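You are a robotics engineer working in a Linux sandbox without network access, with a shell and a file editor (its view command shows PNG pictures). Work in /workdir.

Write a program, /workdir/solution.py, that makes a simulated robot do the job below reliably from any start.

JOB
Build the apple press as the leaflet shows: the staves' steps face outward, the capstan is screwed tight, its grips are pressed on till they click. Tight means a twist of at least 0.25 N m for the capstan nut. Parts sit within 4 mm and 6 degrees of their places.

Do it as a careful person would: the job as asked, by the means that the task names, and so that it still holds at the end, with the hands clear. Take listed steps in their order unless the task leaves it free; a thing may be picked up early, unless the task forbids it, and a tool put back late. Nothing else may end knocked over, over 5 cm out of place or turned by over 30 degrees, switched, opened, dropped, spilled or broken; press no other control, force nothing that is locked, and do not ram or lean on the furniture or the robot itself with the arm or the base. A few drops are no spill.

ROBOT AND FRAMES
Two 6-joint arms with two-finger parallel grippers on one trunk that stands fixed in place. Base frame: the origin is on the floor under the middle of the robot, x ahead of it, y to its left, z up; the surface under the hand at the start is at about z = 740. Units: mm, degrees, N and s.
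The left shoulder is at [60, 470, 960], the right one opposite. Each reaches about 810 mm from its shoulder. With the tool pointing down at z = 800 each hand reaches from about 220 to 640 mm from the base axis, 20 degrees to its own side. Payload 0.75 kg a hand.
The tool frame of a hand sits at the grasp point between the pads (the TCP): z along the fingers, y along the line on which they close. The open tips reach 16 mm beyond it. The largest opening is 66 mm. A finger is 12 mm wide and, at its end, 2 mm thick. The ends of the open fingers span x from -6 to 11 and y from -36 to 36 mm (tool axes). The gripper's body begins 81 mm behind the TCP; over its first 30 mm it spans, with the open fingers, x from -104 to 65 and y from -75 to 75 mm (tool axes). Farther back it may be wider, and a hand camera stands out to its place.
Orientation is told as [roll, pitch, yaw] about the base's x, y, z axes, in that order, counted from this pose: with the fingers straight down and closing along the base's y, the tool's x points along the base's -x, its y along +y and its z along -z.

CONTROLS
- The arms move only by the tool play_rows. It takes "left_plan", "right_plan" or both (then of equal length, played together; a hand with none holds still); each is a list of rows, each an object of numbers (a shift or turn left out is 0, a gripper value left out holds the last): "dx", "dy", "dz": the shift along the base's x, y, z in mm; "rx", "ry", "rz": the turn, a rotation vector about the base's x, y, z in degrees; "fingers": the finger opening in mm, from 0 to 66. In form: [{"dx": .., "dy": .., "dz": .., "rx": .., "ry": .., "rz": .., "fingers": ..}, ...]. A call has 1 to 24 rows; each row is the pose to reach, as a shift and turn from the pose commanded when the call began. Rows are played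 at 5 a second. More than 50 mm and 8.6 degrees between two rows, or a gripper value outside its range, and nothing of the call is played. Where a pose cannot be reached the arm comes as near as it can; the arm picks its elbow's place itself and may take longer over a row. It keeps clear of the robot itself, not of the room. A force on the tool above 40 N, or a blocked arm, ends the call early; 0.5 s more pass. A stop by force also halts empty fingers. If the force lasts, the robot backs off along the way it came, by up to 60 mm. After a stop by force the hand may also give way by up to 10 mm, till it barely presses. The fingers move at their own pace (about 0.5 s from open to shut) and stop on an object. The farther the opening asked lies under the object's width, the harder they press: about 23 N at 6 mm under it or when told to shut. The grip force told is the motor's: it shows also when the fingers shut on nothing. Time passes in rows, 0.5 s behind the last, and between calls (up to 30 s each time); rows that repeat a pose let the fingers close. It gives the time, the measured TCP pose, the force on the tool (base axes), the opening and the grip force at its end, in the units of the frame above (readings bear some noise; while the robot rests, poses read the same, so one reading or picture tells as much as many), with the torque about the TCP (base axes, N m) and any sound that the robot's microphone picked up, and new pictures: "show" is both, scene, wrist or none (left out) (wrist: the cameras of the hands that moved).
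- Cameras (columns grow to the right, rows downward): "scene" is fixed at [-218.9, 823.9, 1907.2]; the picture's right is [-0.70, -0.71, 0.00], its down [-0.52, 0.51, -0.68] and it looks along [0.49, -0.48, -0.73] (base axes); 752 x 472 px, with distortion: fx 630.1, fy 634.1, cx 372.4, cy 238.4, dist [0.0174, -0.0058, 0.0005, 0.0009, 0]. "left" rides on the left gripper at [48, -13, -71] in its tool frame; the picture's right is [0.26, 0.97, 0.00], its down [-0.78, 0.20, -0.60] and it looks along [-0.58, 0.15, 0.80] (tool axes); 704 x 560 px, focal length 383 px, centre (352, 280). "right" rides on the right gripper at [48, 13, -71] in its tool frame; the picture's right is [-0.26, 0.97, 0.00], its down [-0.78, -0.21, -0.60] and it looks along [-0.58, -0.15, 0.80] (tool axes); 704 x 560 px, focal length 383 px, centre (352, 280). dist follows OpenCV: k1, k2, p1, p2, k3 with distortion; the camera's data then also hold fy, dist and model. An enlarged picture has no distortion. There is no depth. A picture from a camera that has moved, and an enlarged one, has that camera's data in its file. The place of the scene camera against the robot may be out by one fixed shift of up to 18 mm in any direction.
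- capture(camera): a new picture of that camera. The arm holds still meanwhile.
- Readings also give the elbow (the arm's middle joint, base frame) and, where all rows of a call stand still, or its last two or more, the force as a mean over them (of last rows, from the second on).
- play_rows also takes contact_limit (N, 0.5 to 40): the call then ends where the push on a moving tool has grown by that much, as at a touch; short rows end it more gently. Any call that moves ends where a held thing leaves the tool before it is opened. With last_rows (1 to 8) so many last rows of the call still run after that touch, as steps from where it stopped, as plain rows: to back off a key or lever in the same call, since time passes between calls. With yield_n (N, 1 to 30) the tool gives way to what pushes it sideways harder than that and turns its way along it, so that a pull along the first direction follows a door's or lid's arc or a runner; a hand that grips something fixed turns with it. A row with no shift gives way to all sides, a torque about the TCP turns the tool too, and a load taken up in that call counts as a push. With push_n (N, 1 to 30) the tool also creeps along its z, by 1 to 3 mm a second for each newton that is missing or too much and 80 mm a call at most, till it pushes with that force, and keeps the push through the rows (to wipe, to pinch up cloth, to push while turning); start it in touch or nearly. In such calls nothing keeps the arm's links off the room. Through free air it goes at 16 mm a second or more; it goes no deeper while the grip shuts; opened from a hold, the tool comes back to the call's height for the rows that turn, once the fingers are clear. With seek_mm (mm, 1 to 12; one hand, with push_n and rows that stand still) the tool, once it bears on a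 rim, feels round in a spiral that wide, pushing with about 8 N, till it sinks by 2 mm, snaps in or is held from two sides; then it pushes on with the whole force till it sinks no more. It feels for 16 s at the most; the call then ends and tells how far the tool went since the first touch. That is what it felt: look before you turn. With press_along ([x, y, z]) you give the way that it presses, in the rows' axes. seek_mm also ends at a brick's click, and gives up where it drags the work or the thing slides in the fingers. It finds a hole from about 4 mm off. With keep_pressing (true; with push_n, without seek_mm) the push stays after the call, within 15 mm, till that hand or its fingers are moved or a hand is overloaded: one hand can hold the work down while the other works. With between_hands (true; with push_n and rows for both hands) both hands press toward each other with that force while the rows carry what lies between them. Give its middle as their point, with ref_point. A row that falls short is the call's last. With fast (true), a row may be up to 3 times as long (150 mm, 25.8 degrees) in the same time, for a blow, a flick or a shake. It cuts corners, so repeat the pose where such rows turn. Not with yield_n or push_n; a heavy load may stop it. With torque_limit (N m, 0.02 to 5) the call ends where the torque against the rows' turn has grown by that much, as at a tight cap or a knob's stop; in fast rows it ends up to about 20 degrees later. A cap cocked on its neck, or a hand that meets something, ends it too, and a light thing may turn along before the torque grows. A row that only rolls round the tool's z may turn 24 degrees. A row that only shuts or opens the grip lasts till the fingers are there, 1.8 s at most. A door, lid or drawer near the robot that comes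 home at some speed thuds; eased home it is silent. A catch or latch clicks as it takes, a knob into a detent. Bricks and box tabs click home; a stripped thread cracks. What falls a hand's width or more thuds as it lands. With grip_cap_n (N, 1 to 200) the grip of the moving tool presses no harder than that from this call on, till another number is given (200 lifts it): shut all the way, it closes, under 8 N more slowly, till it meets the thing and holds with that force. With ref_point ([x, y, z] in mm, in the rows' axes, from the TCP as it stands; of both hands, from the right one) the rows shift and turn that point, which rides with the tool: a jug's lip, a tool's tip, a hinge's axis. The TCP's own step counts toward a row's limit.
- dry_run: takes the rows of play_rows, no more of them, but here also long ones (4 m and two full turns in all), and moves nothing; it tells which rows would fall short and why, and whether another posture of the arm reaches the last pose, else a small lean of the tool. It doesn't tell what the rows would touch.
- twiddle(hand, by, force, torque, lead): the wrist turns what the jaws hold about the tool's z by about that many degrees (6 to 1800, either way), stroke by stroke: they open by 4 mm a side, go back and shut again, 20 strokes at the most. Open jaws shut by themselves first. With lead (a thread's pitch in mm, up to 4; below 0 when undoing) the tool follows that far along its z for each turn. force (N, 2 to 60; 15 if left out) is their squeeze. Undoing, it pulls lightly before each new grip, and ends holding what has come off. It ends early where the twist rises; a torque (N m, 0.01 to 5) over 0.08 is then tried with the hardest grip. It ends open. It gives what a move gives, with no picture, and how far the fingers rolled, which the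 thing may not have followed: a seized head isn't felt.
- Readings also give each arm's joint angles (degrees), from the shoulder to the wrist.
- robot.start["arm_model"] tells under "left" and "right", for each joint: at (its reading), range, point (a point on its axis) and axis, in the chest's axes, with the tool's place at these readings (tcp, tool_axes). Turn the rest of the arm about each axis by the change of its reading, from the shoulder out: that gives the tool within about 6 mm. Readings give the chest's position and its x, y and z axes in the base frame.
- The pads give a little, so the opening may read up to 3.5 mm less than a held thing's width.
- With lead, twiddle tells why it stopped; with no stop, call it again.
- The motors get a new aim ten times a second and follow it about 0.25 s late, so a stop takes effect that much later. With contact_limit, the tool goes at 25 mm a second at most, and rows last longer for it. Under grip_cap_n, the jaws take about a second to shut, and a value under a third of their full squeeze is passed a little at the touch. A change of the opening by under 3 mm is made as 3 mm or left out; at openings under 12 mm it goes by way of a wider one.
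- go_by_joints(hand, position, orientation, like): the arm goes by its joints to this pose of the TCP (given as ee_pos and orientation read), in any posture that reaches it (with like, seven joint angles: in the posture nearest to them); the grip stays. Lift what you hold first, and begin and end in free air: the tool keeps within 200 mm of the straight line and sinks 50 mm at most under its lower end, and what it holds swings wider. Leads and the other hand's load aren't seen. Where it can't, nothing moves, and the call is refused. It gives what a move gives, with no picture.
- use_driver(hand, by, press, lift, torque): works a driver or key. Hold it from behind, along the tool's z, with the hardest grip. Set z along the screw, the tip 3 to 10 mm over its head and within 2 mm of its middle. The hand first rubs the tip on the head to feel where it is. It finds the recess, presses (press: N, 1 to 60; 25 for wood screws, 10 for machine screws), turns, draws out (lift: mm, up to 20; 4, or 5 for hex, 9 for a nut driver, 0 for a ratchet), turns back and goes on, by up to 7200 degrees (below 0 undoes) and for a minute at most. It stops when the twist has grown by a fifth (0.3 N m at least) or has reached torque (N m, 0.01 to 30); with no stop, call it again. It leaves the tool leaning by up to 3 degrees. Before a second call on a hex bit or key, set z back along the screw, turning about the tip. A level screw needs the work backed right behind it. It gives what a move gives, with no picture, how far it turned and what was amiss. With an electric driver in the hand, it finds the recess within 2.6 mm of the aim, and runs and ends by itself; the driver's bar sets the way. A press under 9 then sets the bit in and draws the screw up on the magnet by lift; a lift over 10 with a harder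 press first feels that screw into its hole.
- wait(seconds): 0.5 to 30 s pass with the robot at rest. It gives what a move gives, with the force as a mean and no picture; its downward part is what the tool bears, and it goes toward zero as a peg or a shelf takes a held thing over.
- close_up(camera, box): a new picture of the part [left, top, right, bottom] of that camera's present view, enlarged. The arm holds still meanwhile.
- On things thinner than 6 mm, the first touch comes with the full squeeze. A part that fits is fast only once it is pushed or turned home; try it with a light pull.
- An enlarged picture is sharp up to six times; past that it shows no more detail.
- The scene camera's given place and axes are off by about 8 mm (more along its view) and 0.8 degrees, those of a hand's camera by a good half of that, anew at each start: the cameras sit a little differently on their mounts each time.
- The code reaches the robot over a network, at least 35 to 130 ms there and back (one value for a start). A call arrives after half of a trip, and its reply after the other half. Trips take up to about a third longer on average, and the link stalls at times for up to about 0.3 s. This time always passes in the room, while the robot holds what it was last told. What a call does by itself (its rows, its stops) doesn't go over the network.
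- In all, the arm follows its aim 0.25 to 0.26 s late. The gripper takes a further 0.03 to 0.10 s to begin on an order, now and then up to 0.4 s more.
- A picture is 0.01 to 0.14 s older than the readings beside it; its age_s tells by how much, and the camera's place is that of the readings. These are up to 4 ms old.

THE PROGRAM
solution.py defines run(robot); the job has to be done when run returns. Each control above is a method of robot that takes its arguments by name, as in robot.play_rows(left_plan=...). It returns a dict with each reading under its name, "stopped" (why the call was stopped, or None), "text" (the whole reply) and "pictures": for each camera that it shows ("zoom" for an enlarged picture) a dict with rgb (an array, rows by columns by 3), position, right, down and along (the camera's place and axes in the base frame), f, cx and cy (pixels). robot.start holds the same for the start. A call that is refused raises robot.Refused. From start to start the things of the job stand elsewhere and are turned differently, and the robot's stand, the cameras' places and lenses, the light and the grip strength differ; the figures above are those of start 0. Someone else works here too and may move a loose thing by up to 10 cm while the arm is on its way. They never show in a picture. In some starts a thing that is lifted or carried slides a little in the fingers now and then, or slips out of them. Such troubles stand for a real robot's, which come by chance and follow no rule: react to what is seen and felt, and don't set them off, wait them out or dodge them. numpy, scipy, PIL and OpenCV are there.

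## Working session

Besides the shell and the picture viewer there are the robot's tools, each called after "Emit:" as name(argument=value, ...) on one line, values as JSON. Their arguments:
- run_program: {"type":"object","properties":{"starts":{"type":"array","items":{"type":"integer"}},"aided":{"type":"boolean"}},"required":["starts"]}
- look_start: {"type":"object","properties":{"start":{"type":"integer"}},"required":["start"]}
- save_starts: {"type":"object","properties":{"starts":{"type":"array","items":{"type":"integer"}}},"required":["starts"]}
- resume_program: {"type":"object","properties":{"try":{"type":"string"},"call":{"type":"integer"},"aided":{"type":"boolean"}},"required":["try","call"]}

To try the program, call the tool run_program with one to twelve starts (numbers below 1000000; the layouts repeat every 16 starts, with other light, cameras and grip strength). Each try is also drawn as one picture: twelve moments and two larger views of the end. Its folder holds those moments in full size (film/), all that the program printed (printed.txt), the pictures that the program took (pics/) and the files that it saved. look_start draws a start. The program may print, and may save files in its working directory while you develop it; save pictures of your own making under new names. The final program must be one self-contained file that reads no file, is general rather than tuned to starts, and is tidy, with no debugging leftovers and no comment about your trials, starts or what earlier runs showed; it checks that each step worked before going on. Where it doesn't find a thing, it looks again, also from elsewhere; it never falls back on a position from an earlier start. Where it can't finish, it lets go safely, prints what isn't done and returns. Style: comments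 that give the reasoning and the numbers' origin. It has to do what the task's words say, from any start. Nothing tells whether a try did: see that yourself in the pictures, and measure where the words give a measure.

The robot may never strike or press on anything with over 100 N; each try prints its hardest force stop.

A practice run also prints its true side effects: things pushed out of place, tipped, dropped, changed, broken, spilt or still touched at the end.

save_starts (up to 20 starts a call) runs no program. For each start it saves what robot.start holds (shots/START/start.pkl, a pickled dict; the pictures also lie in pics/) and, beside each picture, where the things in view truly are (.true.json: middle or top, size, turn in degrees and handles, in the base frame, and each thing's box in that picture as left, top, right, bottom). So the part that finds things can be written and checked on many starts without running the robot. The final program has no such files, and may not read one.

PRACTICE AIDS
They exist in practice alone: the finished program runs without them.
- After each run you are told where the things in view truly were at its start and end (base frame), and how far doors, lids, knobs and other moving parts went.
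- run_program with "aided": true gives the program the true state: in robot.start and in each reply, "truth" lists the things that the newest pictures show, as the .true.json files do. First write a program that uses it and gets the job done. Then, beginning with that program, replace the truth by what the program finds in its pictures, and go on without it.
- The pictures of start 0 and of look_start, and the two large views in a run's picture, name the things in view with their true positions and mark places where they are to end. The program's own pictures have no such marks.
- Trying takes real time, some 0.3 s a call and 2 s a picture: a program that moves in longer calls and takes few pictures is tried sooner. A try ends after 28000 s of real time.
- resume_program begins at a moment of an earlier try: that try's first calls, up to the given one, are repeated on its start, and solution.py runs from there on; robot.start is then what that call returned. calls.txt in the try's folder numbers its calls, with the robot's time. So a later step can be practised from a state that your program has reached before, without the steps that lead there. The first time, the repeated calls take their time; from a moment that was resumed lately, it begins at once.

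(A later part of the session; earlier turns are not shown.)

```bash
cd /workdir; cat src/40_vision.py src/45_search.py src/50_kin.py
```

```text
# ---------------------------------------------------------------- pictures

# Each paint's colour less the table's, which takes out the light and the camera's cast, and
# how widely it scatters: red over green, blue over green, brightness.
PAINTS = {"table": ((0, 0, -0.2), (0.06, 0.06, 0.45)),
          "steel": ((0.27, -0.25, 0.35), (0.07, 0.08, 0.4)),
          "iron": ((0.22, -0.15, -0.2), (0.055, 0.07, 0.4)),
          "black": ((0.33, -0.27, -1.35), (0.11, 0.11, 0.42)),
          "pale wood": ((0.51, -0.62, 0.05), (0.09, 0.11, 0.4)),
          "dark wood": ((0.61, -0.6, -0.55), (0.12, 0.15, 0.5)),
          "any wood": ((0.56, -0.66, -0.5), (0.14, 0.17, 0.8)),
          "brass": ((0.52, -1.15, -0.1), (0.15, 0.24, 0.7)),
          "red": ((1.25, -0.38, -0.6), (0.24, 0.14, 0.6))}


class Picture:
    """A camera's picture, with the camera's pose and what else stood in its view."""

    DIRECTIONS = 12

    def __init__(self, data, frame, occluders=()):
        self.rgb, self.focal = data["rgb"], data["f"]
        # The given centre counts from the picture's corner, array indices from a pixel's middle.
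        self.centre = np.array([data["cx"], data["cy"]]) - 0.5
        self.size = np.array(self.rgb.shape[1::-1])
        self.frame, self.occluders = frame, list(occluders)

    @cached_property
    def tone(self):
        """The root of the colour, in which grain is as strong in light as in shade."""
        return np.sqrt(cv2.GaussianBlur(self.rgb.astype(np.float32), (0, 0), 0.8) + 15) / 5

    @cached_property
    def colour(self):
        """Red over green, blue over green and brightness, all as logarithms; shade leaves the first two alone."""
        red, green, blue = cv2.split(np.log(cv2.GaussianBlur(self.rgb.astype(np.float32), (0, 0), 1.2) + 6))
        return cv2.merge([red - green, blue - green, (red + green + blue) / 3])

    @cached_property
    def table_colour(self):
        """The table is the one blue thing in view."""
        colours = self.colour[::4, ::4].reshape(-1, 3)
        colours = colours[colours[:, 2] > 3.9]
        blueness = colours[:, 1] - colours[:, 0]
        return np.median(colours[blueness > np.quantile(blueness, 0.95) - 0.15], 0)

    def painted(self, paint, pixels):
        """How well the colour at these pixels suits a paint, from 0 to 1.

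        Anything but the table's colour counts half for a part, since a glint hides any paint.
        """
        colour = sample(self.colour, pixels) - self.table_colour
        suits = {name: np.clip(2.8 - norm((colour - PAINTS[name][0]) / PAINTS[name][1]), 0, 1) for name in (paint, "table")}
        return suits[paint] if paint == "table" else np.maximum(suits[paint], 0.5 - 0.5 * suits["table"])

    def covered(self, things):
        """The same picture, with more things known to stand in it."""
        picture = copy.copy(self)
        picture.occluders = self.occluders + list(things)
        if "clear" in vars(self):
            picture.clear = self.clear & self.outside(things)
        return picture

    @cached_property
    def clear(self):
        return self.outside(self.occluders)

    def outside(self, things):
        """A mask of the pixels that lie well clear of these things."""
        mask = np.ones(self.size[::-1], np.uint8)
        for shape, frame in things:
            local = place(inverse(self.frame) @ frame, shape.faces)
            facing = (dot(face_normals(local), local[:, 0]) < 0) & (local[..., 2].min(1) > 1)
            for face in self.pixels(local[facing]).clip(-2e4, 2e4).round().astype(np.int32):
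                cv2.fillConvexPoly(mask, face, 0)
        return cv2.erode(mask, np.ones((7, 7), np.uint8), borderValue=0)

    @cached_property
    def slopes(self):
        """The steepest channel's slope per pixel, across and down."""
        across, down = (cv2.Sobel(self.tone, -1, *order, scale=1 / 8) for order in ((1, 0), (0, 1)))
        best = np.argmax(across ** 2 + down ** 2, 2)[..., None]
        return [np.take_along_axis(slope, best, 2)[..., 0] for slope in (across, down)]

    @cached_property
    def faint(self):
        """The least slope that stands out of this picture's grain."""
        return max(0.008, 4 * float(np.quantile(np.hypot(*self.slopes)[::4, ::4], 0.3)))

    @cached_property
    def edge_distance(self):
        """Quarter pixels to the nearest edge that brightens in each direction, then either way."""
        across, down = ((slope * 2e4).clip(-3e4, 3e4).astype(np.int16) for slope in self.slopes)
        edge = cv2.Canny(across, down, 2e4 * self.faint, 3.5e4 * self.faint, L2gradient=True) > 0
        heading = np.arctan2(down[edge], across[edge])
        maps = []
        for k in range(self.DIRECTIONS):
            empty = np.ones(edge.shape, np.uint8)
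            empty[edge] = abs(wrap(heading - k * 2 * np.pi / self.DIRECTIONS)) > 24 * DEG
            maps.append((cv2.distanceTransform(empty, cv2.DIST_L2, 3).clip(0, 63) * 4).astype(np.uint8))
        return np.concatenate([maps, np.minimum(maps, np.roll(maps, self.DIRECTIONS // 2, 0))])

    def pixels(self, local):
        return self.centre + self.focal * local[..., :2] / np.maximum(local[..., 2:], 1)

    def project(self, points):
        return self.pixels(place(inverse(self.frame), points))

    def holds(self, pixels, margin=2):
        return ((pixels >= margin) & (pixels <= self.size - 1 - margin)).all(-1)

    def sees(self, points):
        seen = self.holds(self.project(points))
        for shape, frame in self.occluders:
            back = inverse(frame)
            seen[seen] = ~shape.hides(place(back, self.frame[None, :3, 3])[0], place(back, points[seen]))
        return seen

    def ground(self, pixels, height):
        """Where the rays through these pixels meet a level plane."""
        rays = np.c_[(pixels - self.centre) / self.focal, np.ones(len(pixels))] @ self.frame[:3, :3].T
        return self.frame[:3, 3] + rays * (height - self.frame[2, 3]) / np.minimum(rays[:, 2:], -1e-3)


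def sample(image, pixels):
    """An image's values at a two-dimensional array of pixels."""
    pixels = pixels.astype(np.float32)
    return cv2.remap(image, pixels[..., 0], pixels[..., 1], cv2.INTER_LINEAR, borderMode=cv2.BORDER_REPLICATE)


# ---------------------------------------------------------------- fitting a shape to pictures

class Outline:
    """The edge samples of a shape that a picture should show when the shape is at a pose."""

    def __init__(self, picture, shape, frame, lit_from_above=False):
        self.picture = picture
        eye = place(inverse(frame), picture.frame[None, :3, 3])[0]
        points, tangents, left, right = shape.edges.transpose(1, 0, 2)
        toward = unit(eye - points)
        left_seen, right_seen = dot(left, toward) > 0, dot(right, toward) > 0
        convex = dot(np.cross(left, right), tangents) > 0
        contour = (left_seen != right_seen) & convex
        crease = left_seen & right_seen & convex & (dot(left, right) < 0.85)
        # Between faces of one paint the one that looks up more is the brighter, and an
        # upward face is brighter than the hollow behind it.
        lift = np.where(left_seen, left[:, 2], 0.3) - np.where(right_seen, right[:, 2], 0.3)
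        sign = np.sign(lift) * (abs(lift) > 0.25) * lit_from_above
        if lit_from_above:
            crease &= abs(lift) > 0.6
        keep = (contour | crease) & (abs(dot(tangents, toward)) < 0.97)
        keep[keep] = picture.sees(place(frame, points[keep]))
        keep[keep] = ~shape.hides(eye, points[keep], 0.2)
        self.points, self.tangents, self.sign = points[keep], tangents[keep], sign[keep]
        self.contour = contour[keep]

    def project(self, frames, chosen=slice(None)):
        """Camera coordinates, pixels and the pixel direction to each edge's left."""
        to_camera = inverse(self.picture.frame) @ frames
        local = place(to_camera, self.points[chosen])
        heading = self.tangents[chosen] @ np.swapaxes(to_camera[..., :3, :3], -1, -2)
        along = unit(heading[..., :2] * local[..., 2:] - local[..., :2] * heading[..., 2:])
        return local, self.picture.pixels(local), along[..., ::-1] * [1, -1]

    def rough_scores(self, frames, slack):
        """For many poses, the number of samples with a like edge within slack mm."""
        picture, stride = self.picture, len(self.points) // 140 + 1
        chosen = slice(RANDOM.integers(stride), None, stride)
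        local, pixels, normals = self.project(frames, chosen)
        sign, count = self.sign[chosen], picture.DIRECTIONS
        heading = np.arctan2(normals[..., 1], normals[..., 0]) + np.pi * (sign < 0)
        layer = np.round(heading * count / (2 * np.pi)).astype(int) % count + count * (sign == 0)
        column, row = np.moveaxis(np.round(pixels.clip(0, picture.size - 1)).astype(int), -1, 0)
        reach = np.clip(slack * picture.focal / local[..., 2], 1.5, 60)
        near = np.maximum(1 - picture.edge_distance[layer, row, column] / 4 / reach, 0)
        return stride * np.where(picture.holds(pixels, 0), near, 0.3).sum(-1)

    def match(self, frame, slack):
        """Per sample: the gap in mm to the best edge within slack mm, its weight, and how a pose step closes it."""
        picture = self.picture
        local, pixels, normals = self.project(frame)
        scale = picture.focal / local[:, 2]
        reach = np.clip(slack * scale, 1.8, 30)
        offsets = np.arange(-np.ceil(reach.max()) - 1.5, np.ceil(reach.max()) + 1.6, 0.5)
        line = pixels[:, None] + normals[:, None] * offsets[:, None]
        beside = normals[:, None, ::-1] * [1.3, -1.3]
        profile = sum(sample(picture.tone, line + k * beside) for k in (-1, 0, 1)) / 3
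        change = profile[:, 2:] - profile[:, :-2]
        slope = np.where(self.sign[:, None] == 0, abs(change).max(2), (change * self.sign[:, None, None]).max(2))
        before, slope, after, offsets = slope[:, :-2], slope[:, 1:-1], slope[:, 2:], offsets[2:-2]
        strength = np.maximum(slope - picture.faint, 0)
        strength = strength / (strength + 2 * picture.faint) * ((slope >= before) & (slope > after))
        best = np.argmax(strength * np.maximum(1 - (offsets / (1.2 * reach[:, None])) ** 2, 0), 1)
        a, b, c, weight = (item[np.arange(len(best)), best] for item in (before, slope, after, strength))
        gap = offsets[best] + np.clip(0.25 * (a - c) / np.minimum(a - 2 * b + c, -1e-9), -0.5, 0.5)
        pull = np.c_[normals, -dot(normals, local[:, :2]) / local[:, 2]] @ picture.frame[:3, :3].T @ frame[:3, :3]
        weight = weight * (abs(gap) < 1.2 * reach) * picture.holds(pixels)
        return gap / scale, weight, np.c_[pull, np.cross(self.points, pull)], 1 / scale


class Fit:
    """A fitted pose, its covariance, and how many of the samples in view found their edge."""

    def __init__(self, frame, covariance, found, count):
        self.frame, self.covariance, self.found, self.count = frame, covariance, found, count
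        self.share = found / max(count, 1)


def refine(shape, pictures, frame, guess, doubt, slacks=(1.5, 1.0, 0.6, 0.6), lit_from_above=False):
    """Gauss-Newton on the gaps between a shape's edges and the pictures', held to a guess by its doubt."""
    prior = np.linalg.inv(doubt)
    outlines = [Outline(picture, shape, frame, lit_from_above) for picture in pictures]
    outlines = [outline for outline in outlines if len(outline.points)]
    if not outlines:
        return Fit(guess, doubt, 0, 0)
    for slack in slacks:
        gap, weight, pull, pixel = (np.concatenate(item) for item in zip(*(o.match(frame, slack) for o in outlines)))
        # An edge is placed to half a pixel, a model's edge to some 0.15 mm.
        noise = np.hypot(0.5 * pixel, 0.15)
        away, step = step_of(inverse(guess) @ frame), np.zeros(6)
        for _ in range(4):
            trust = weight / (1 + ((gap - pull @ step) / np.maximum(noise, slack / 3)) ** 2) ** 2
            # Neighbouring samples share their errors, so each counts as a quarter.
            weighted = pull.T * (trust / noise ** 2 / 4)
            information = weighted @ pull + prior
            step = np.linalg.solve(information, weighted @ gap - prior @ away)
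        frame = frame @ nudge(step)
    found = (np.minimum(2 * weight, 1) * np.exp(-0.5 * ((gap - pull @ step) / (1.5 * noise)) ** 2)).sum()
    return Fit(frame, np.linalg.inv(information), found, len(gap))


def fit_shape(shape, pictures, guess, doubt, lit_from_above=False, tries=1200):
    """The pose that suits the pictures best, among those that the guess and its doubt allow.

    Poses drawn from the doubt are scored, and the best few bred with ever less spread and
    slack; those that still differ are refined.
    """
    root = np.linalg.cholesky(doubt)
    sway = np.sqrt(np.trace(doubt[:3, :3]) + np.trace(doubt[3:, 3:]) * shape.radius ** 2 / 3)
    best, width = np.zeros((1, 6)), 1.2
    while sway * width > 0.8:
        draws = np.r_[best, best[RANDOM.integers(len(best), size=tries)] + width * RANDOM.normal(size=(tries, 6))]
        outlines = [Outline(picture, shape, guess @ nudge(root @ best[0]), lit_from_above) for picture in pictures]
        frames = guess @ nudge(draws @ root.T)
        scores = sum(outline.rough_scores(frames, max(1.0, sway * width / 2.5)) for outline in outlines)
        scores = scores * (1 - 0.002 * dot(draws, draws))
        best, width = distinct(draws[np.argsort(-scores)], width / 2, 24), width * 0.55
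    fits = [refine(shape, pictures, guess @ nudge(root @ draw), guess, doubt, lit_from_above=lit_from_above)
            for draw in np.r_[distinct(best, 1.0 / sway, 4), np.zeros((1, 6))]]
    return max(fits, key=lambda fit: fit.found * np.sqrt(fit.share))


def distinct(ranked, apart, count):
    """The first few of ranked points that lie apart from each other."""
    chosen = []
    while len(ranked) and len(chosen) < count:
        chosen.append(ranked[0])
        ranked = ranked[norm(ranked - ranked[0]) > apart]
    return np.array(chosen)


# ---------------------------------------------------------------- finding things by their paint

def level_grid(low, high, height, step=MAP_STEP):
    x, y = np.meshgrid(np.arange(low[0], high[0], step), np.arange(low[1], high[1], step), indexing="ij")
    return np.stack([x, y, np.full(x.shape, height)], -1)


def paint_map(pictures, paint, grid):
    """Per picture and point of a grid, whether it has the paint there, and how good its view is."""
    painted, view = np.zeros((2, len(pictures)) + grid.shape[:2], np.float32)
    for k, picture in enumerate(pictures):
        pixels, rays = picture.project(grid), picture.frame[:3, 3] - grid
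        view[k] = sample(picture.clear, pixels) * unit(rays)[..., 2] ** 2 * (400 / norm(rays)) ** 2
        painted[k] = picture.painted(paint, pixels)
    return painted, view


def paint_share(kind, picture, frame):
    """The share of a part's visible surface that has its paint, and the share of its near side that is visible."""
    points = place(frame, kind.points)
    eye = picture.frame[:3, 3]
    facing = dot(kind.normals @ frame[:3, :3].T, unit(eye - points))
    points, facing = points[facing > 0.2], facing[facing > 0.2]
    seen = picture.sees(points)
    if not seen.any():
        return 0.0, 0.0
    painted = picture.painted(kind.paint, picture.project(points[seen])[None])[0]
    return np.average(painted, weights=facing[seen]), facing[seen].sum() / facing.sum()


def candidates(kind, pictures, low, high, table, count):
    """The poses on the table, likeliest first, at which the pictures show a patch of a kind's paint and outline."""
    found = []
    for level, patterns in kind.footprints:
        grid = level_grid(low, high, table + level)
        painted, view = paint_map(pictures, kind.paint, grid)
        evidence = ((2 * painted - 1) * view).sum(0) / (view.sum(0) + 0.05)
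        scores = np.array([cv2.filter2D(evidence, -1, pattern, borderType=cv2.BORDER_CONSTANT) for _, pattern in patterns])
        best = scores.max(0)
        for _ in range(count):
            cell = np.unravel_index(best.argmax(), best.shape)
            found.append((best[cell], shift(*grid[cell][:2], table) @ patterns[scores[:, cell[0], cell[1]].argmax()][0]))
            best[norm(grid - grid[cell]) < max(0.5 * kind.shape.radius, 20)] = 0
    return [frame for score, frame in sorted(found, key=lambda item: -item[0]) if score > 0.4]


def resting_doubt(kind, frame, sideways, yaw):
    """The doubt of a part that rests on something level; an upright round one has no yaw to find."""
    spins = kind.sides == ROUND and abs(frame[2, 2]) > 0.9
    return respread(spread(sideways, sideways, 1.5, 0.4, 0.4, 0.1 if spins else yaw), frame)


def reversed_pose(kind, frame):
    """The same place with the part turned end for end about the vertical."""
    middle = place(frame, kind.shape.middle[None])[0]
    return shift(*middle) @ turn(2, np.pi) @ shift(*-middle) @ frame


def measure(kind, pictures, frame, sideways, yaw):
    """A resting part's pose from the picture that shows it best, or None if it isn't there.

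    It is tried both ways round where that matters. True parts find over half of their
    edges, chance matches under a third.
    """
    middle = place(frame, kind.shape.middle[None])[0]
    views = [(paint_share(kind, picture, frame)[1], picture) for picture in pictures]
    views = sorted((view for view in views if view[0] > 0.4), key=lambda view: norm(view[1].frame[:3, 3] - middle) / view[0] ** 2)
    guesses = [frame] if kind.sides > 1 and abs(frame[2, 2]) > 0.9 else [frame, reversed_pose(kind, frame)]
    for _, picture in views[:3]:
        fit = max((fit_shape(kind.shape, [picture], guess, resting_doubt(kind, guess, sideways, yaw)) for guess in guesses),
                  key=lambda fit: fit.share)
        if fit.share > 0.47 and paint_share(kind, picture, fit.frame)[0] > 0.45:
            return fit.frame
    return None


# ---------------------------------------------------------------- arm geometry

class Geometry:
    """One arm: waist, shoulder, elbow, then a ball wrist of roll, pitch and spin."""

    ELBOW_SET = np.arctan2(60, 300)  # the upper arm runs 300 mm up and 60 mm forward

    def __init__(self, start, hand):
        model = start["arm_model"][hand]
        points = np.array(model["point"])
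        self.shoulder = np.round(start["chest position"]) + points[1]
        self.upper, self.fore = np.hypot(300, 60), round(norm(points[5] - points[3]))
        self.hand = norm(points[5] - model["tcp"])
        self.mount = camera_mount(hand)

    def links(self, joints):
        """Frames at the shoulder, elbow and wrist (before and after its pitch), and the tool's."""
        waist, lift, bend, roll, pitch, spin = np.moveaxis(np.asarray(joints), -1, 0)
        shoulder = shift(*self.shoulder) @ turn(2, waist) @ turn(1, lift + self.ELBOW_SET)
        elbow = shoulder @ shift(z=self.upper) @ turn(1, bend - self.ELBOW_SET)
        wrist = elbow @ shift(z=self.fore) @ turn(2, roll)
        palm = wrist @ turn(1, pitch)
        return shoulder, elbow, wrist, palm, palm @ turn(2, spin) @ shift(z=self.hand)

    def tool(self, joints):
        return self.links(joints)[-1]

    def joints(self, tool):
        """Elbow up and wrist bent forward. Out of reach, the elbow comes out straight."""
        x, y, z = np.moveaxis(tool[..., :3, 3] - tool[..., :3, 2] * self.hand - self.shoulder, -1, 0)
        cosine = (x * x + y * y + z * z - self.upper ** 2 - self.fore ** 2) / (2 * self.upper * self.fore)
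        bend, waist = np.arccos(np.clip(cosine, -1, 1)), np.arctan2(y, x)
        lift = np.arctan2(np.hypot(x, y), z) - np.arctan2(self.fore * np.sin(bend), self.upper + self.fore * np.cos(bend))
        rest = inverse(turn(2, waist) @ turn(1, lift + bend)) @ tool
        return np.stack([waist, lift - self.ELBOW_SET, bend + self.ELBOW_SET, np.arctan2(rest[..., 1, 2], rest[..., 0, 2]),
                         np.arccos(np.clip(rest[..., 2, 2], -1, 1)), np.arctan2(rest[..., 2, 1], -rest[..., 2, 0])], -1)

    def jacobian(self, joints):
        shoulder, elbow, wrist, palm, tool = self.links(joints)
        axes = np.array([UP, shoulder[:3, 1], elbow[:3, 1], wrist[:3, 2], palm[:3, 1], tool[:3, 2]])
        points = np.array([link[:3, 3] for link in (shoulder, shoulder, elbow, wrist, wrist, wrist)])
        return np.r_[np.cross(axes, tool[:3, 3] - points).T, axes.T]


def read_tool(reply, hand):
    rotation = Rotation.from_euler("xyz", reply[hand + "_orientation"], degrees=True).as_matrix()
    return pose(rotation, reply[hand + "_ee_pos"]) @ TOOL_DOWN


def read_camera(data):
    rotation = Rotation.from_matrix(np.c_[data["right"], data["down"], data["along"]])
    return pose(rotation.as_matrix(), data["position"])


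class Calibration:
    """Where the arms, their cameras and the press base truly are.

    Each joint reads wrong by a constant of a few degrees, and each camera sits a few
    millimetres off its stated place. Views of the base from many postures give both.
    """

    def __init__(self, geometry, base_guess):
        self.geometry, self.views = geometry, []
        # Per hand six joint offsets and the camera's shift and turn; then the base's place and yaw.
        self.guess = np.r_[np.zeros(24), base_guess, 0]
        self.doubt = np.r_[np.tile(np.r_[np.array([1.5, 0.8, 0.8, 2.5, 2.2, 2.5]) * DEG, [3.0] * 3, [0.3 * DEG] * 3], 2), 25, 25, 3, 8 * DEG]
        self.values, self.covariance = self.guess.copy(), np.diag(self.doubt ** 2)

    def expect(self, spot):
        self.guess[24:26] = self.values[24:26] = spot[:2]

    def count(self, hand):
        return sum(view[0] == hand for view in self.views)

    def forget(self, hand):
        self.views = [view for view in self.views if view[0] != hand]
        self.solve()

    def offsets(self, hand, values=None):
        return (self.values if values is None else values)[12 * HANDS.index(hand):][:6]

    def mount(self, hand, values=None):
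        return self.geometry[hand].mount @ nudge((self.values if values is None else values)[12 * HANDS.index(hand):][6:12])

    def base(self, values=None):
        values = self.values if values is None else values
        return shift(*values[24:27]) @ turn(2, values[27])

    def read_joints(self, hand, data):
        """The joint readings at which a picture was taken."""
        return self.geometry[hand].joints(read_camera(data) @ inverse(self.geometry[hand].mount))

    def camera(self, hand, readings, values=None):
        return self.geometry[hand].tool(readings + self.offsets(hand, values)) @ self.mount(hand, values)

    def base_doubt(self, hand, readings):
        """How far the base may seem to lie from its place in a picture, as a covariance."""
        def seen(values):
            return inverse(self.camera(hand, readings, values)) @ self.base(values)

        back = inverse(seen(self.values))
        slopes = np.stack([step_of(back @ seen(self.values + 1e-4 * row)) / 1e-4 for row in np.eye(28)], -1)
        return slopes @ self.covariance @ np.swapaxes(slopes, -1, -2) + spread(0.4, 0.4, 0.4, 0.1, 0.1, 0.1)

    def add(self, hand, readings, base_in_camera, covariance):
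        """Take in a view and throw out the one that then fits worst, if it fits badly; says whether all were kept."""
        whiten = np.linalg.inv(np.linalg.cholesky(covariance + spread(0.15, 0.15, 0.15, 0.04, 0.04, 0.04)))
        self.views.append((hand, readings, base_in_camera, whiten))
        self.solve()
        misfits = norm(self.misfits(self.values))
        if misfits.max() < 7:
            return True
        del self.views[misfits.argmax()]
        self.solve()
        return False

    def misfits(self, values):
        """Per view, how far the base seems off its place, in standard deviations."""
        result = np.zeros((len(self.views), 6))
        for hand in HANDS:
            own = [k for k, view in enumerate(self.views) if view[0] == hand]
            if own:
                readings, seen, whiten = (np.array([self.views[k][item] for k in own]) for item in (1, 2, 3))
                steps = step_of(inverse(self.camera(hand, readings, values) @ seen) @ self.base(values))
                result[own] = (whiten @ steps[..., None])[..., 0]
        return result

    def solve(self):
        solution = least_squares(lambda values: np.r_[self.misfits(values).ravel(), (values - self.guess) / self.doubt],
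                                 self.values, x_scale=self.doubt, method="lm")
        self.values, self.covariance = solution.x, np.linalg.inv(solution.jac.T @ solution.jac)
```

```bash
cd /workdir; cat src/55_arm.py src/60_space.py
```

```text
# ---------------------------------------------------------------- moving a soft arm

OPEN = 66.0


class Stopped(Trouble):
    """The robot ended a move by itself."""


class Friction:
    """How far a joint's aim must lie beyond the place where it is to stop.

    A joint sags with its load, and sticks within a band that widens with the load. The
    figures come from slow moves up and down; each settled move refines them.
    """

    def __init__(self):
        # Per joint, in degrees: sag per N m, band, band per N m, and a rest that follows what is carried.
        self.values = np.array([[0, 0.12, 0, 0], [-0.185, 0.73, 0.062, 0], [-0.14, 0.25, 0.08, 0],
                                [0, 0.12, 0, 0], [-0.5, 0.2, 0, 0], [0, 0.15, 0, 0]]) * DEG
        doubt = np.array([[0, 0.04, 0, 0.02], [0.02, 0.15, 0.015, 0.08], [0.04, 0.1, 0.02, 0.08],
                          [0, 0.05, 0, 0.05], [0.3, 0.06, 0, 0.05], [0, 0.05, 0, 0.05]]) * DEG
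        self.covariance = doubt[:, :, None] ** 2 * np.eye(4)

    @staticmethod
    def terms(load, way):
        return np.stack([load, way, way * abs(load), np.ones_like(load)], -1)

    def lead(self, load, way):
        return dot(self.terms(load, way), self.values)

    def learn(self, load, way, lead, noise):
        for joint in np.nonzero(way)[0]:
            terms, covariance = self.terms(load, way)[joint], self.covariance[joint]
            covariance[3, 3] += (0.015 * DEG) ** 2
            variance = terms @ covariance @ terms + noise[joint] ** 2
            surprise = lead[joint] - terms @ self.values[joint]
            if surprise ** 2 < 12 * variance:
                gain = covariance @ terms / variance
                self.values[joint] += gain * surprise
                covariance -= np.outer(gain, gain) * variance


class Arm:
    """One arm, commanded in true joint angles."""

    # Readings kept well inside the joints' ranges, away from a straight elbow or wrist,
    # and from postures in which the hand comes near its own arm.
    LOWEST = np.array([-110, -40, 33, -165, 14, -168]) * DEG
    HIGHEST = np.array([110, 67, 145, 165, 114, 168]) * DEG

    def __init__(self, robot, hand, calibration):
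        self.robot, self.hand, self.calibration = robot, hand, calibration
        self.geometry, self.friction = calibration.geometry[hand], Friction()
        self.reply = {key: value for key, value in robot.start.items() if key.startswith(hand)}
        self.aim = None  # the pose last commanded, from which rows count
        self.held = None  # a part, with its pose in the tool's frame
        self.sounds = ""

    @property
    def offsets(self):
        return self.calibration.offsets(self.hand)

    @property
    def readings(self):
        return self.geometry.joints(read_tool(self.reply, self.hand))

    @property
    def joints(self):
        return self.readings + self.offsets

    @property
    def tool(self):
        return self.geometry.tool(self.joints)

    @property
    def gap(self):
        return self.reply[self.hand + "_finger_gap"]

    def allows(self, joints):
        return ((joints - self.offsets > self.LOWEST) & (joints - self.offsets < self.HIGHEST)).all(-1)

    def strain(self, joints):
        """A cost that grows toward the limits; a nearly straight elbow is the least exact."""
        room = np.minimum(joints - self.offsets - self.LOWEST, self.HIGHEST - joints + self.offsets)
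        return dot(np.exp(-np.maximum(room, 0) / (np.array([6, 4, 12, 10, 8, 8]) * DEG)), [1, 1, 2, 1, 1.5, 1])

    def load(self, joints):
        """Gravity's torque on each joint in N m, from rough masses in kg."""
        shoulder, elbow, wrist, palm, tool = self.geometry.links(joints)
        at = [link[..., :3, 3] for link in (shoulder, elbow, wrist, tool)]
        masses = [(1, 0.8, 0.3 * at[0] + 0.7 * at[1]), (2, 0.75, 0.38 * at[1] + 0.62 * at[2]),
                  (4, 0.75, 0.57 * at[2] + 0.43 * at[3]), (4, self.held.kind.mass if self.held else 0, at[3])]
        result = np.zeros(np.shape(joints))
        for joint, link in ((1, shoulder), (2, elbow), (4, palm)):
            for last, mass, centre in masses:
                if last >= joint:
                    result[..., joint] += 9.81e-3 * mass * dot(np.cross(UP, centre - link[..., :3, 3]), link[..., :3, 1])
        return result

    def note(self, reply):
        self.reply.update({key: value for key, value in reply.items() if key.startswith(self.hand)})
        self.sounds += " ".join(map(str, np.atleast_1d(reply.get("sound") or [])))

    def anchor(self):
        """Command the present pose outright, since rows count from a pose that no reading tells."""
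        self.aim = self.geometry.tool(self.readings + self.friction.lead(self.load(self.joints), np.zeros(6)))
        angles = Rotation.from_matrix((self.aim @ TOOL_DOWN)[:3, :3]).as_euler("xyz", degrees=True)
        self.note(self.robot.go_by_joints(hand=self.hand, position=self.aim[:3, 3].tolist(), orientation=angles.tolist()))

    def play(self, path, ways, fingers=None):
        """Play true joint angles as rows, each led by what friction asks for the way that its joints go."""
        if self.aim is None:
            self.anchor()
        aims = []
        for aim in self.geometry.tool(path - self.offsets + self.friction.lead(self.load(path), ways)):
            last = aims[-1] if aims else self.aim
            step = step_of(inverse(last) @ aim)
            pieces = int(max(norm(step[:3]) / 48, norm(step[3:]) / (8.3 * DEG))) + 1
            aims += [last @ nudge(step * k / pieces) for k in range(1, pieces + 1)]
        for first in range(0, len(aims), 24):
            rows = []
            for aim in aims[first:first + 24]:
                change = np.r_[aim[:3, 3] - self.aim[:3, 3], step_of(aim @ inverse(self.aim))[3:] / DEG]
                rows.append(dict(zip(("dx", "dy", "dz", "rx", "ry", "rz"), change.tolist())))
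                if fingers is not None:
                    rows[-1]["fingers"] = float(fingers)
            reply = self.robot.play_rows(**{self.hand + "_plan": rows})
            self.note(reply)
            self.aim = aim
            if reply["stopped"]:
                self.aim = None
                raise Stopped(f"the {self.hand} arm was stopped: {reply['stopped']}")

    def follow(self, path, fingers=None, free=True, hold=2):
        """Go along joint angles, one row each, and rest with the aim in the middle of the sticking band.

        An aim left at the band's edge would let the arm creep on. Only a free move teaches
        the friction model.
        """
        start = self.joints
        steps = np.diff(np.r_[[start], path], axis=0)
        ways = np.clip(steps / (0.02 * DEG), -1, 1)
        path = np.r_[[start], path, np.repeat(path[-1:], hold + 1, 0)]
        ways = np.r_[0.8 * ways[:1], ways, np.repeat(ways[-1:], hold, 0), np.zeros((1, 6))]
        lead = self.friction.lead(self.load(path[-1]), ways[-2])
        self.play(path, ways, fingers)
        if free:
            went = (self.joints - path[max(len(path) - hold - 6, 0)]) * ways[-2]
            # Each call's aim comes out some 0.35 mm and 0.15 degrees off.
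            noise = np.sqrt(np.linalg.inv(self.geometry.jacobian(path[-1])) ** 2 @ np.repeat([0.35, 0.15 * DEG], 3) ** 2)
            way = np.where((went > 0.03 * DEG) & (abs(ways[-2]) == 1), ways[-2], 0)
            self.friction.learn(self.load(path[-1]), way, lead + path[-1] - self.joints, noise + 0.03 * DEG)

    def travel(self, corners, fingers=None, speed=30.0):
        """Go through joint-space corners, easing in and out of each leg; speed is in mm a row."""
        path, last = [], self.joints
        for corner in corners:
            rows = int(1.5 * self.distance(last, corner) / speed) + 2
            path += [last + (corner - last) * (1 - np.cos(np.pi * k / rows)) / 2 for k in range(1, rows + 1)]
            last = corner
        self.follow(np.array(path), fingers)

    @staticmethod
    def distance(first, second):
        """About how far the hand's parts travel between two postures."""
        return norm((second - first) * [600, 600, 400, 260, 260, 200])

    def line(self, start, end, speed):
        """Joint angles along a straight line between tool poses."""
        step = step_of(inverse(start) @ end)
        rows = int((norm(step[:3]) + 100 * norm(step[3:])) / speed) + 1
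        return self.geometry.joints(start @ nudge(step * np.arange(1, rows + 1)[:, None] / rows))

    def slide(self, tool, speed=8.0, fingers=None, free=True):
        path = self.line(self.tool, tool, speed)
        slack = np.array([5, 2, 5, 6, 6, 4]) * DEG
        if (path - self.offsets < self.LOWEST - slack).any() or (path - self.offsets > self.HIGHEST + slack).any():
            raise Trouble(f"the {self.hand} arm can't reach that far")
        self.follow(path, fingers, free)

    def settle(self, tool, point=np.zeros(3), within=0.6, tries=4):
        """Correct till a point that rides with the tool is over its place; height may be off by more."""
        for _ in range(tries):
            error = (place(self.tool, point[None]) - place(tool, point[None]))[0]
            if norm(error * [1, 1, 0.4]) < within and norm(step_of(inverse(tool) @ self.tool)[3:]) < 0.6 * DEG:
                break
            self.follow(self.geometry.joints(tool)[None])

    def set_fingers(self, opening, rows=3):
        self.play(np.repeat(self.joints[None], rows, 0), np.zeros((rows, 6)), opening)


# ---------------------------------------------------------------- free space

class Relief:
    """The height of everything on the table, on a 1 mm grid, and the same grown sideways by several reaches."""

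    CORNER, SIZE = np.array([150, -800]), np.array([850, 1600])
    REACHES = np.array([0, 1, 2, 3, 4, 6, 8, 11, 15, 20, 25])
    FAR = 25.0

    def __init__(self, table, things):
        self.table = table
        top = np.zeros(self.SIZE[::-1], np.int16)  # in quarter millimetres
        faces = [place(frame, shape.faces[shape.normals @ frame[2, :3] > 0.01]) for shape, frame in things]
        for face in sorted(np.concatenate(faces), key=lambda face: face[:, 2].max()):
            corners = np.round((face[:, :2] - self.CORNER) * 16).astype(np.int32)
            cv2.fillConvexPoly(top, corners, max(int(4 * (face[:, 2].max() - table)), 0), shift=4)
        layers = []
        for reach in range(self.REACHES[-1] + 1):
            if reach in self.REACHES:
                layers.append(top)
            top = cv2.dilate(top, cv2.getStructuringElement(cv2.MORPH_RECT if reach % 2 else cv2.MORPH_CROSS, (3, 3)))
        self.layers = cv2.merge(layers).reshape(-1, len(layers))

    def cells(self, points):
        index = np.clip(points[..., :2] - self.CORNER + 0.5, 0, self.SIZE - 1).astype(np.int32)
        return index[..., 1] * self.SIZE[0] + index[..., 0]

    def height(self, points, layer=0):
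        return self.table + self.layers[self.cells(points), layer] / 4

    def clearance(self, points):
        """Each point's distance from the nearest thing, up to FAR; below zero inside one."""
        cells, level = self.cells(points), points[..., 2] - self.table
        near = level - self.layers[cells, -1] / 4 < self.FAR
        above = (level[near, None] - self.layers[cells[near]] / 4).astype(np.float32)
        beside = np.hypot(np.maximum(above[:, 1:], 0), (self.REACHES[:-1] + 0.5).astype(np.float32)).min(1)
        result = np.full(level.shape, self.FAR)
        result[near] = np.minimum(np.minimum(above[:, 0], beside), self.FAR)
        return result

    def shows(self, eyes, points):
        """Whether the line from each point to its eye runs free."""
        heading = unit(eyes - points)[..., None, :]
        along = points[..., None, :] + heading * np.r_[8:60:5, 60:200:9][:, None]
        return (along[..., 2] > self.height(along)).all(-1)


class Body:
    """Points on an arm and what it carries, to try against a relief."""

    def __init__(self, arm):
        self.arm = arm
        self.fingers = np.concatenate([finger.surface(5.0)[0] + [0, side * 1e-3, 0] for finger, side in zip(FINGERS, (1, -1))])
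        self.palm = palm_shape(arm.hand).surface(11.0)[0]
        self.forearm = box(-28, 28, -32, 32, -200, 25).surface(22.0)[0]

    def room(self, relief, joints, gap):
        """At each posture, the fingers' clearance and that of the rest. The farther from the fingertips, the more room is kept."""
        _, _, wrist, _, tool = self.arm.geometry.links(joints)
        fingers = self.fingers + np.sign(self.fingers[:, 1:2]) * [0, 0.5, 0] * np.asarray(gap)[..., None, None]
        near, far = ((relief.clearance(place(tool, points)) - 0.03 * np.maximum(-points[..., 2], 0)).min(-1)
                     for points in (fingers, self.palm))
        return near, np.minimum(far, relief.clearance(place(wrist, self.forearm)).min(-1) - 8)

    def clearance(self, relief, joints, gap, cargo=None):
        """The least clearance at each posture, with points that the hand carries."""
        least = np.minimum(*self.room(relief, joints, gap))
        if cargo is None:
            return least
        return np.minimum(least, relief.clearance(place(self.arm.geometry.tool(joints), cargo)).min(-1))

    def route(self, relief, goal, gap, cargo=None, margin=16.0):
        """Corners of a free way in joint space, from a road map whose legs are tried only when used."""
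        arm, start = self.arm, self.arm.joints
        ends = np.array([start, goal])
        tight = self.clearance(relief, ends, gap, cargo) - 1.5

        def free(first, second):
            path = first + (second - first) * np.linspace(0, 1, int(arm.distance(first, second) / 12) + 3)[:, None]
            # Near an end that is itself in a tight place, the margin starts from what there is.
            needed = np.minimum((tight + 0.2 * arm.distance(path[:, None], ends)).min(1), margin)
            return (self.clearance(relief, path, gap, cargo) >= needed).all()

        if free(start, goal):
            return [goal]
        raised = [arm.geometry.joints(shift(z=rise) @ arm.geometry.tool(ends)) for rise in (30, 60, 100, 150, 220)]
        between = start + (goal - start) * RANDOM.uniform(-0.1, 1.1, (300, 1)).clip(0, 1)
        between += (RANDOM.normal([0, -12, 3, 0, -4, 0], [8, 12, 14, 12, 14, 14], (300, 6))
                    * RANDOM.uniform(0.3, 1.5, (300, 1)) * DEG)
        nodes = np.concatenate(raised + [between])
        nodes = nodes[arm.allows(nodes)]
        nodes = np.r_[ends, nodes[self.clearance(relief, nodes, gap, cargo) > margin]]
        cost, tried = arm.distance(nodes[:, None], nodes) + 60, set()
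        cost[0, 1] = np.inf
        for _ in range(500):
            before = dijkstra(cost, indices=0, return_predecessors=True)[1]
            chain = [1]
            while chain[0] > 0:
                chain.insert(0, before[chain[0]])
            if chain[0] < 0:
                break
            for leg in zip(chain, chain[1:]):
                if leg not in tried and not free(*nodes[list(leg)]):
                    cost[leg] = np.inf
                    break
                tried.add(leg)
            else:
                return list(nodes[chain[1:]])
        raise Trouble(f"the {arm.hand} arm finds no free way")


def finger_occluders(tool, gap):
    """The fingers, a little nearer to the camera and to each other than they are, so that their edges are hidden too."""
    return [(finger, tool @ shift(0.6, side * (gap / 2 - 0.7), 0.7)) for finger, side in zip(FINGERS, (1, -1))] + [
        (finger, tool @ shift(0.6, side * (gap / 2 + 0.7), 0.7)) for finger, side in zip(FINGERS, (1, -1))]


def vantage_points(arm, targets, distances, elevations, count=4000):
    """Random reachable postures whose camera has one of the targets in the part of its picture above the fingers."""
    targets = np.atleast_2d(targets)
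    targets = targets[RANDOM.integers(len(targets), size=count)]
    bearing, roll = RANDOM.uniform(-np.pi, np.pi, (2, count))
    looking = (pose(position=targets) @ turn(2, bearing) @ turn(1, (90 + RANDOM.uniform(*elevations, count)) * DEG)
               @ turn(2, roll) @ shift(z=-RANDOM.uniform(*distances, count)))
    cameras = looking @ turn(1, RANDOM.normal(0, 4, count) * DEG) @ turn(0, -RANDOM.uniform(12, 22, count) * DEG)
    joints = arm.geometry.joints(cameras @ inverse(arm.calibration.mount(arm.hand)))
    return joints[arm.allows(joints)]


def in_view(arm, joints, points, relief=None):
    """Per posture and point, whether the camera would show it past the open fingers."""
    mount, tools = arm.calibration.mount(arm.hand), arm.geometry.tool(joints)
    in_tool = place(inverse(tools), points)
    local = place(inverse(mount), in_tool)
    # The picture spans 0.92 and 0.73 of the distance to either side; a margin is left for the arm's errors.
    seen = (abs(local[..., 0]) < 0.85 * local[..., 2]) & (abs(local[..., 1]) < 0.67 * local[..., 2])
    for finger, frame in finger_occluders(np.eye(4), OPEN - 6)[:2]:
        seen[seen] = ~finger.hides(mount[:3, 3] - frame[:3, 3], in_tool[seen] - frame[:3, 3])
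    if relief:
        posture, point = np.nonzero(seen)
        seen[seen] = relief.shows((tools @ mount)[posture, :3, 3], points[point])
    return seen
```

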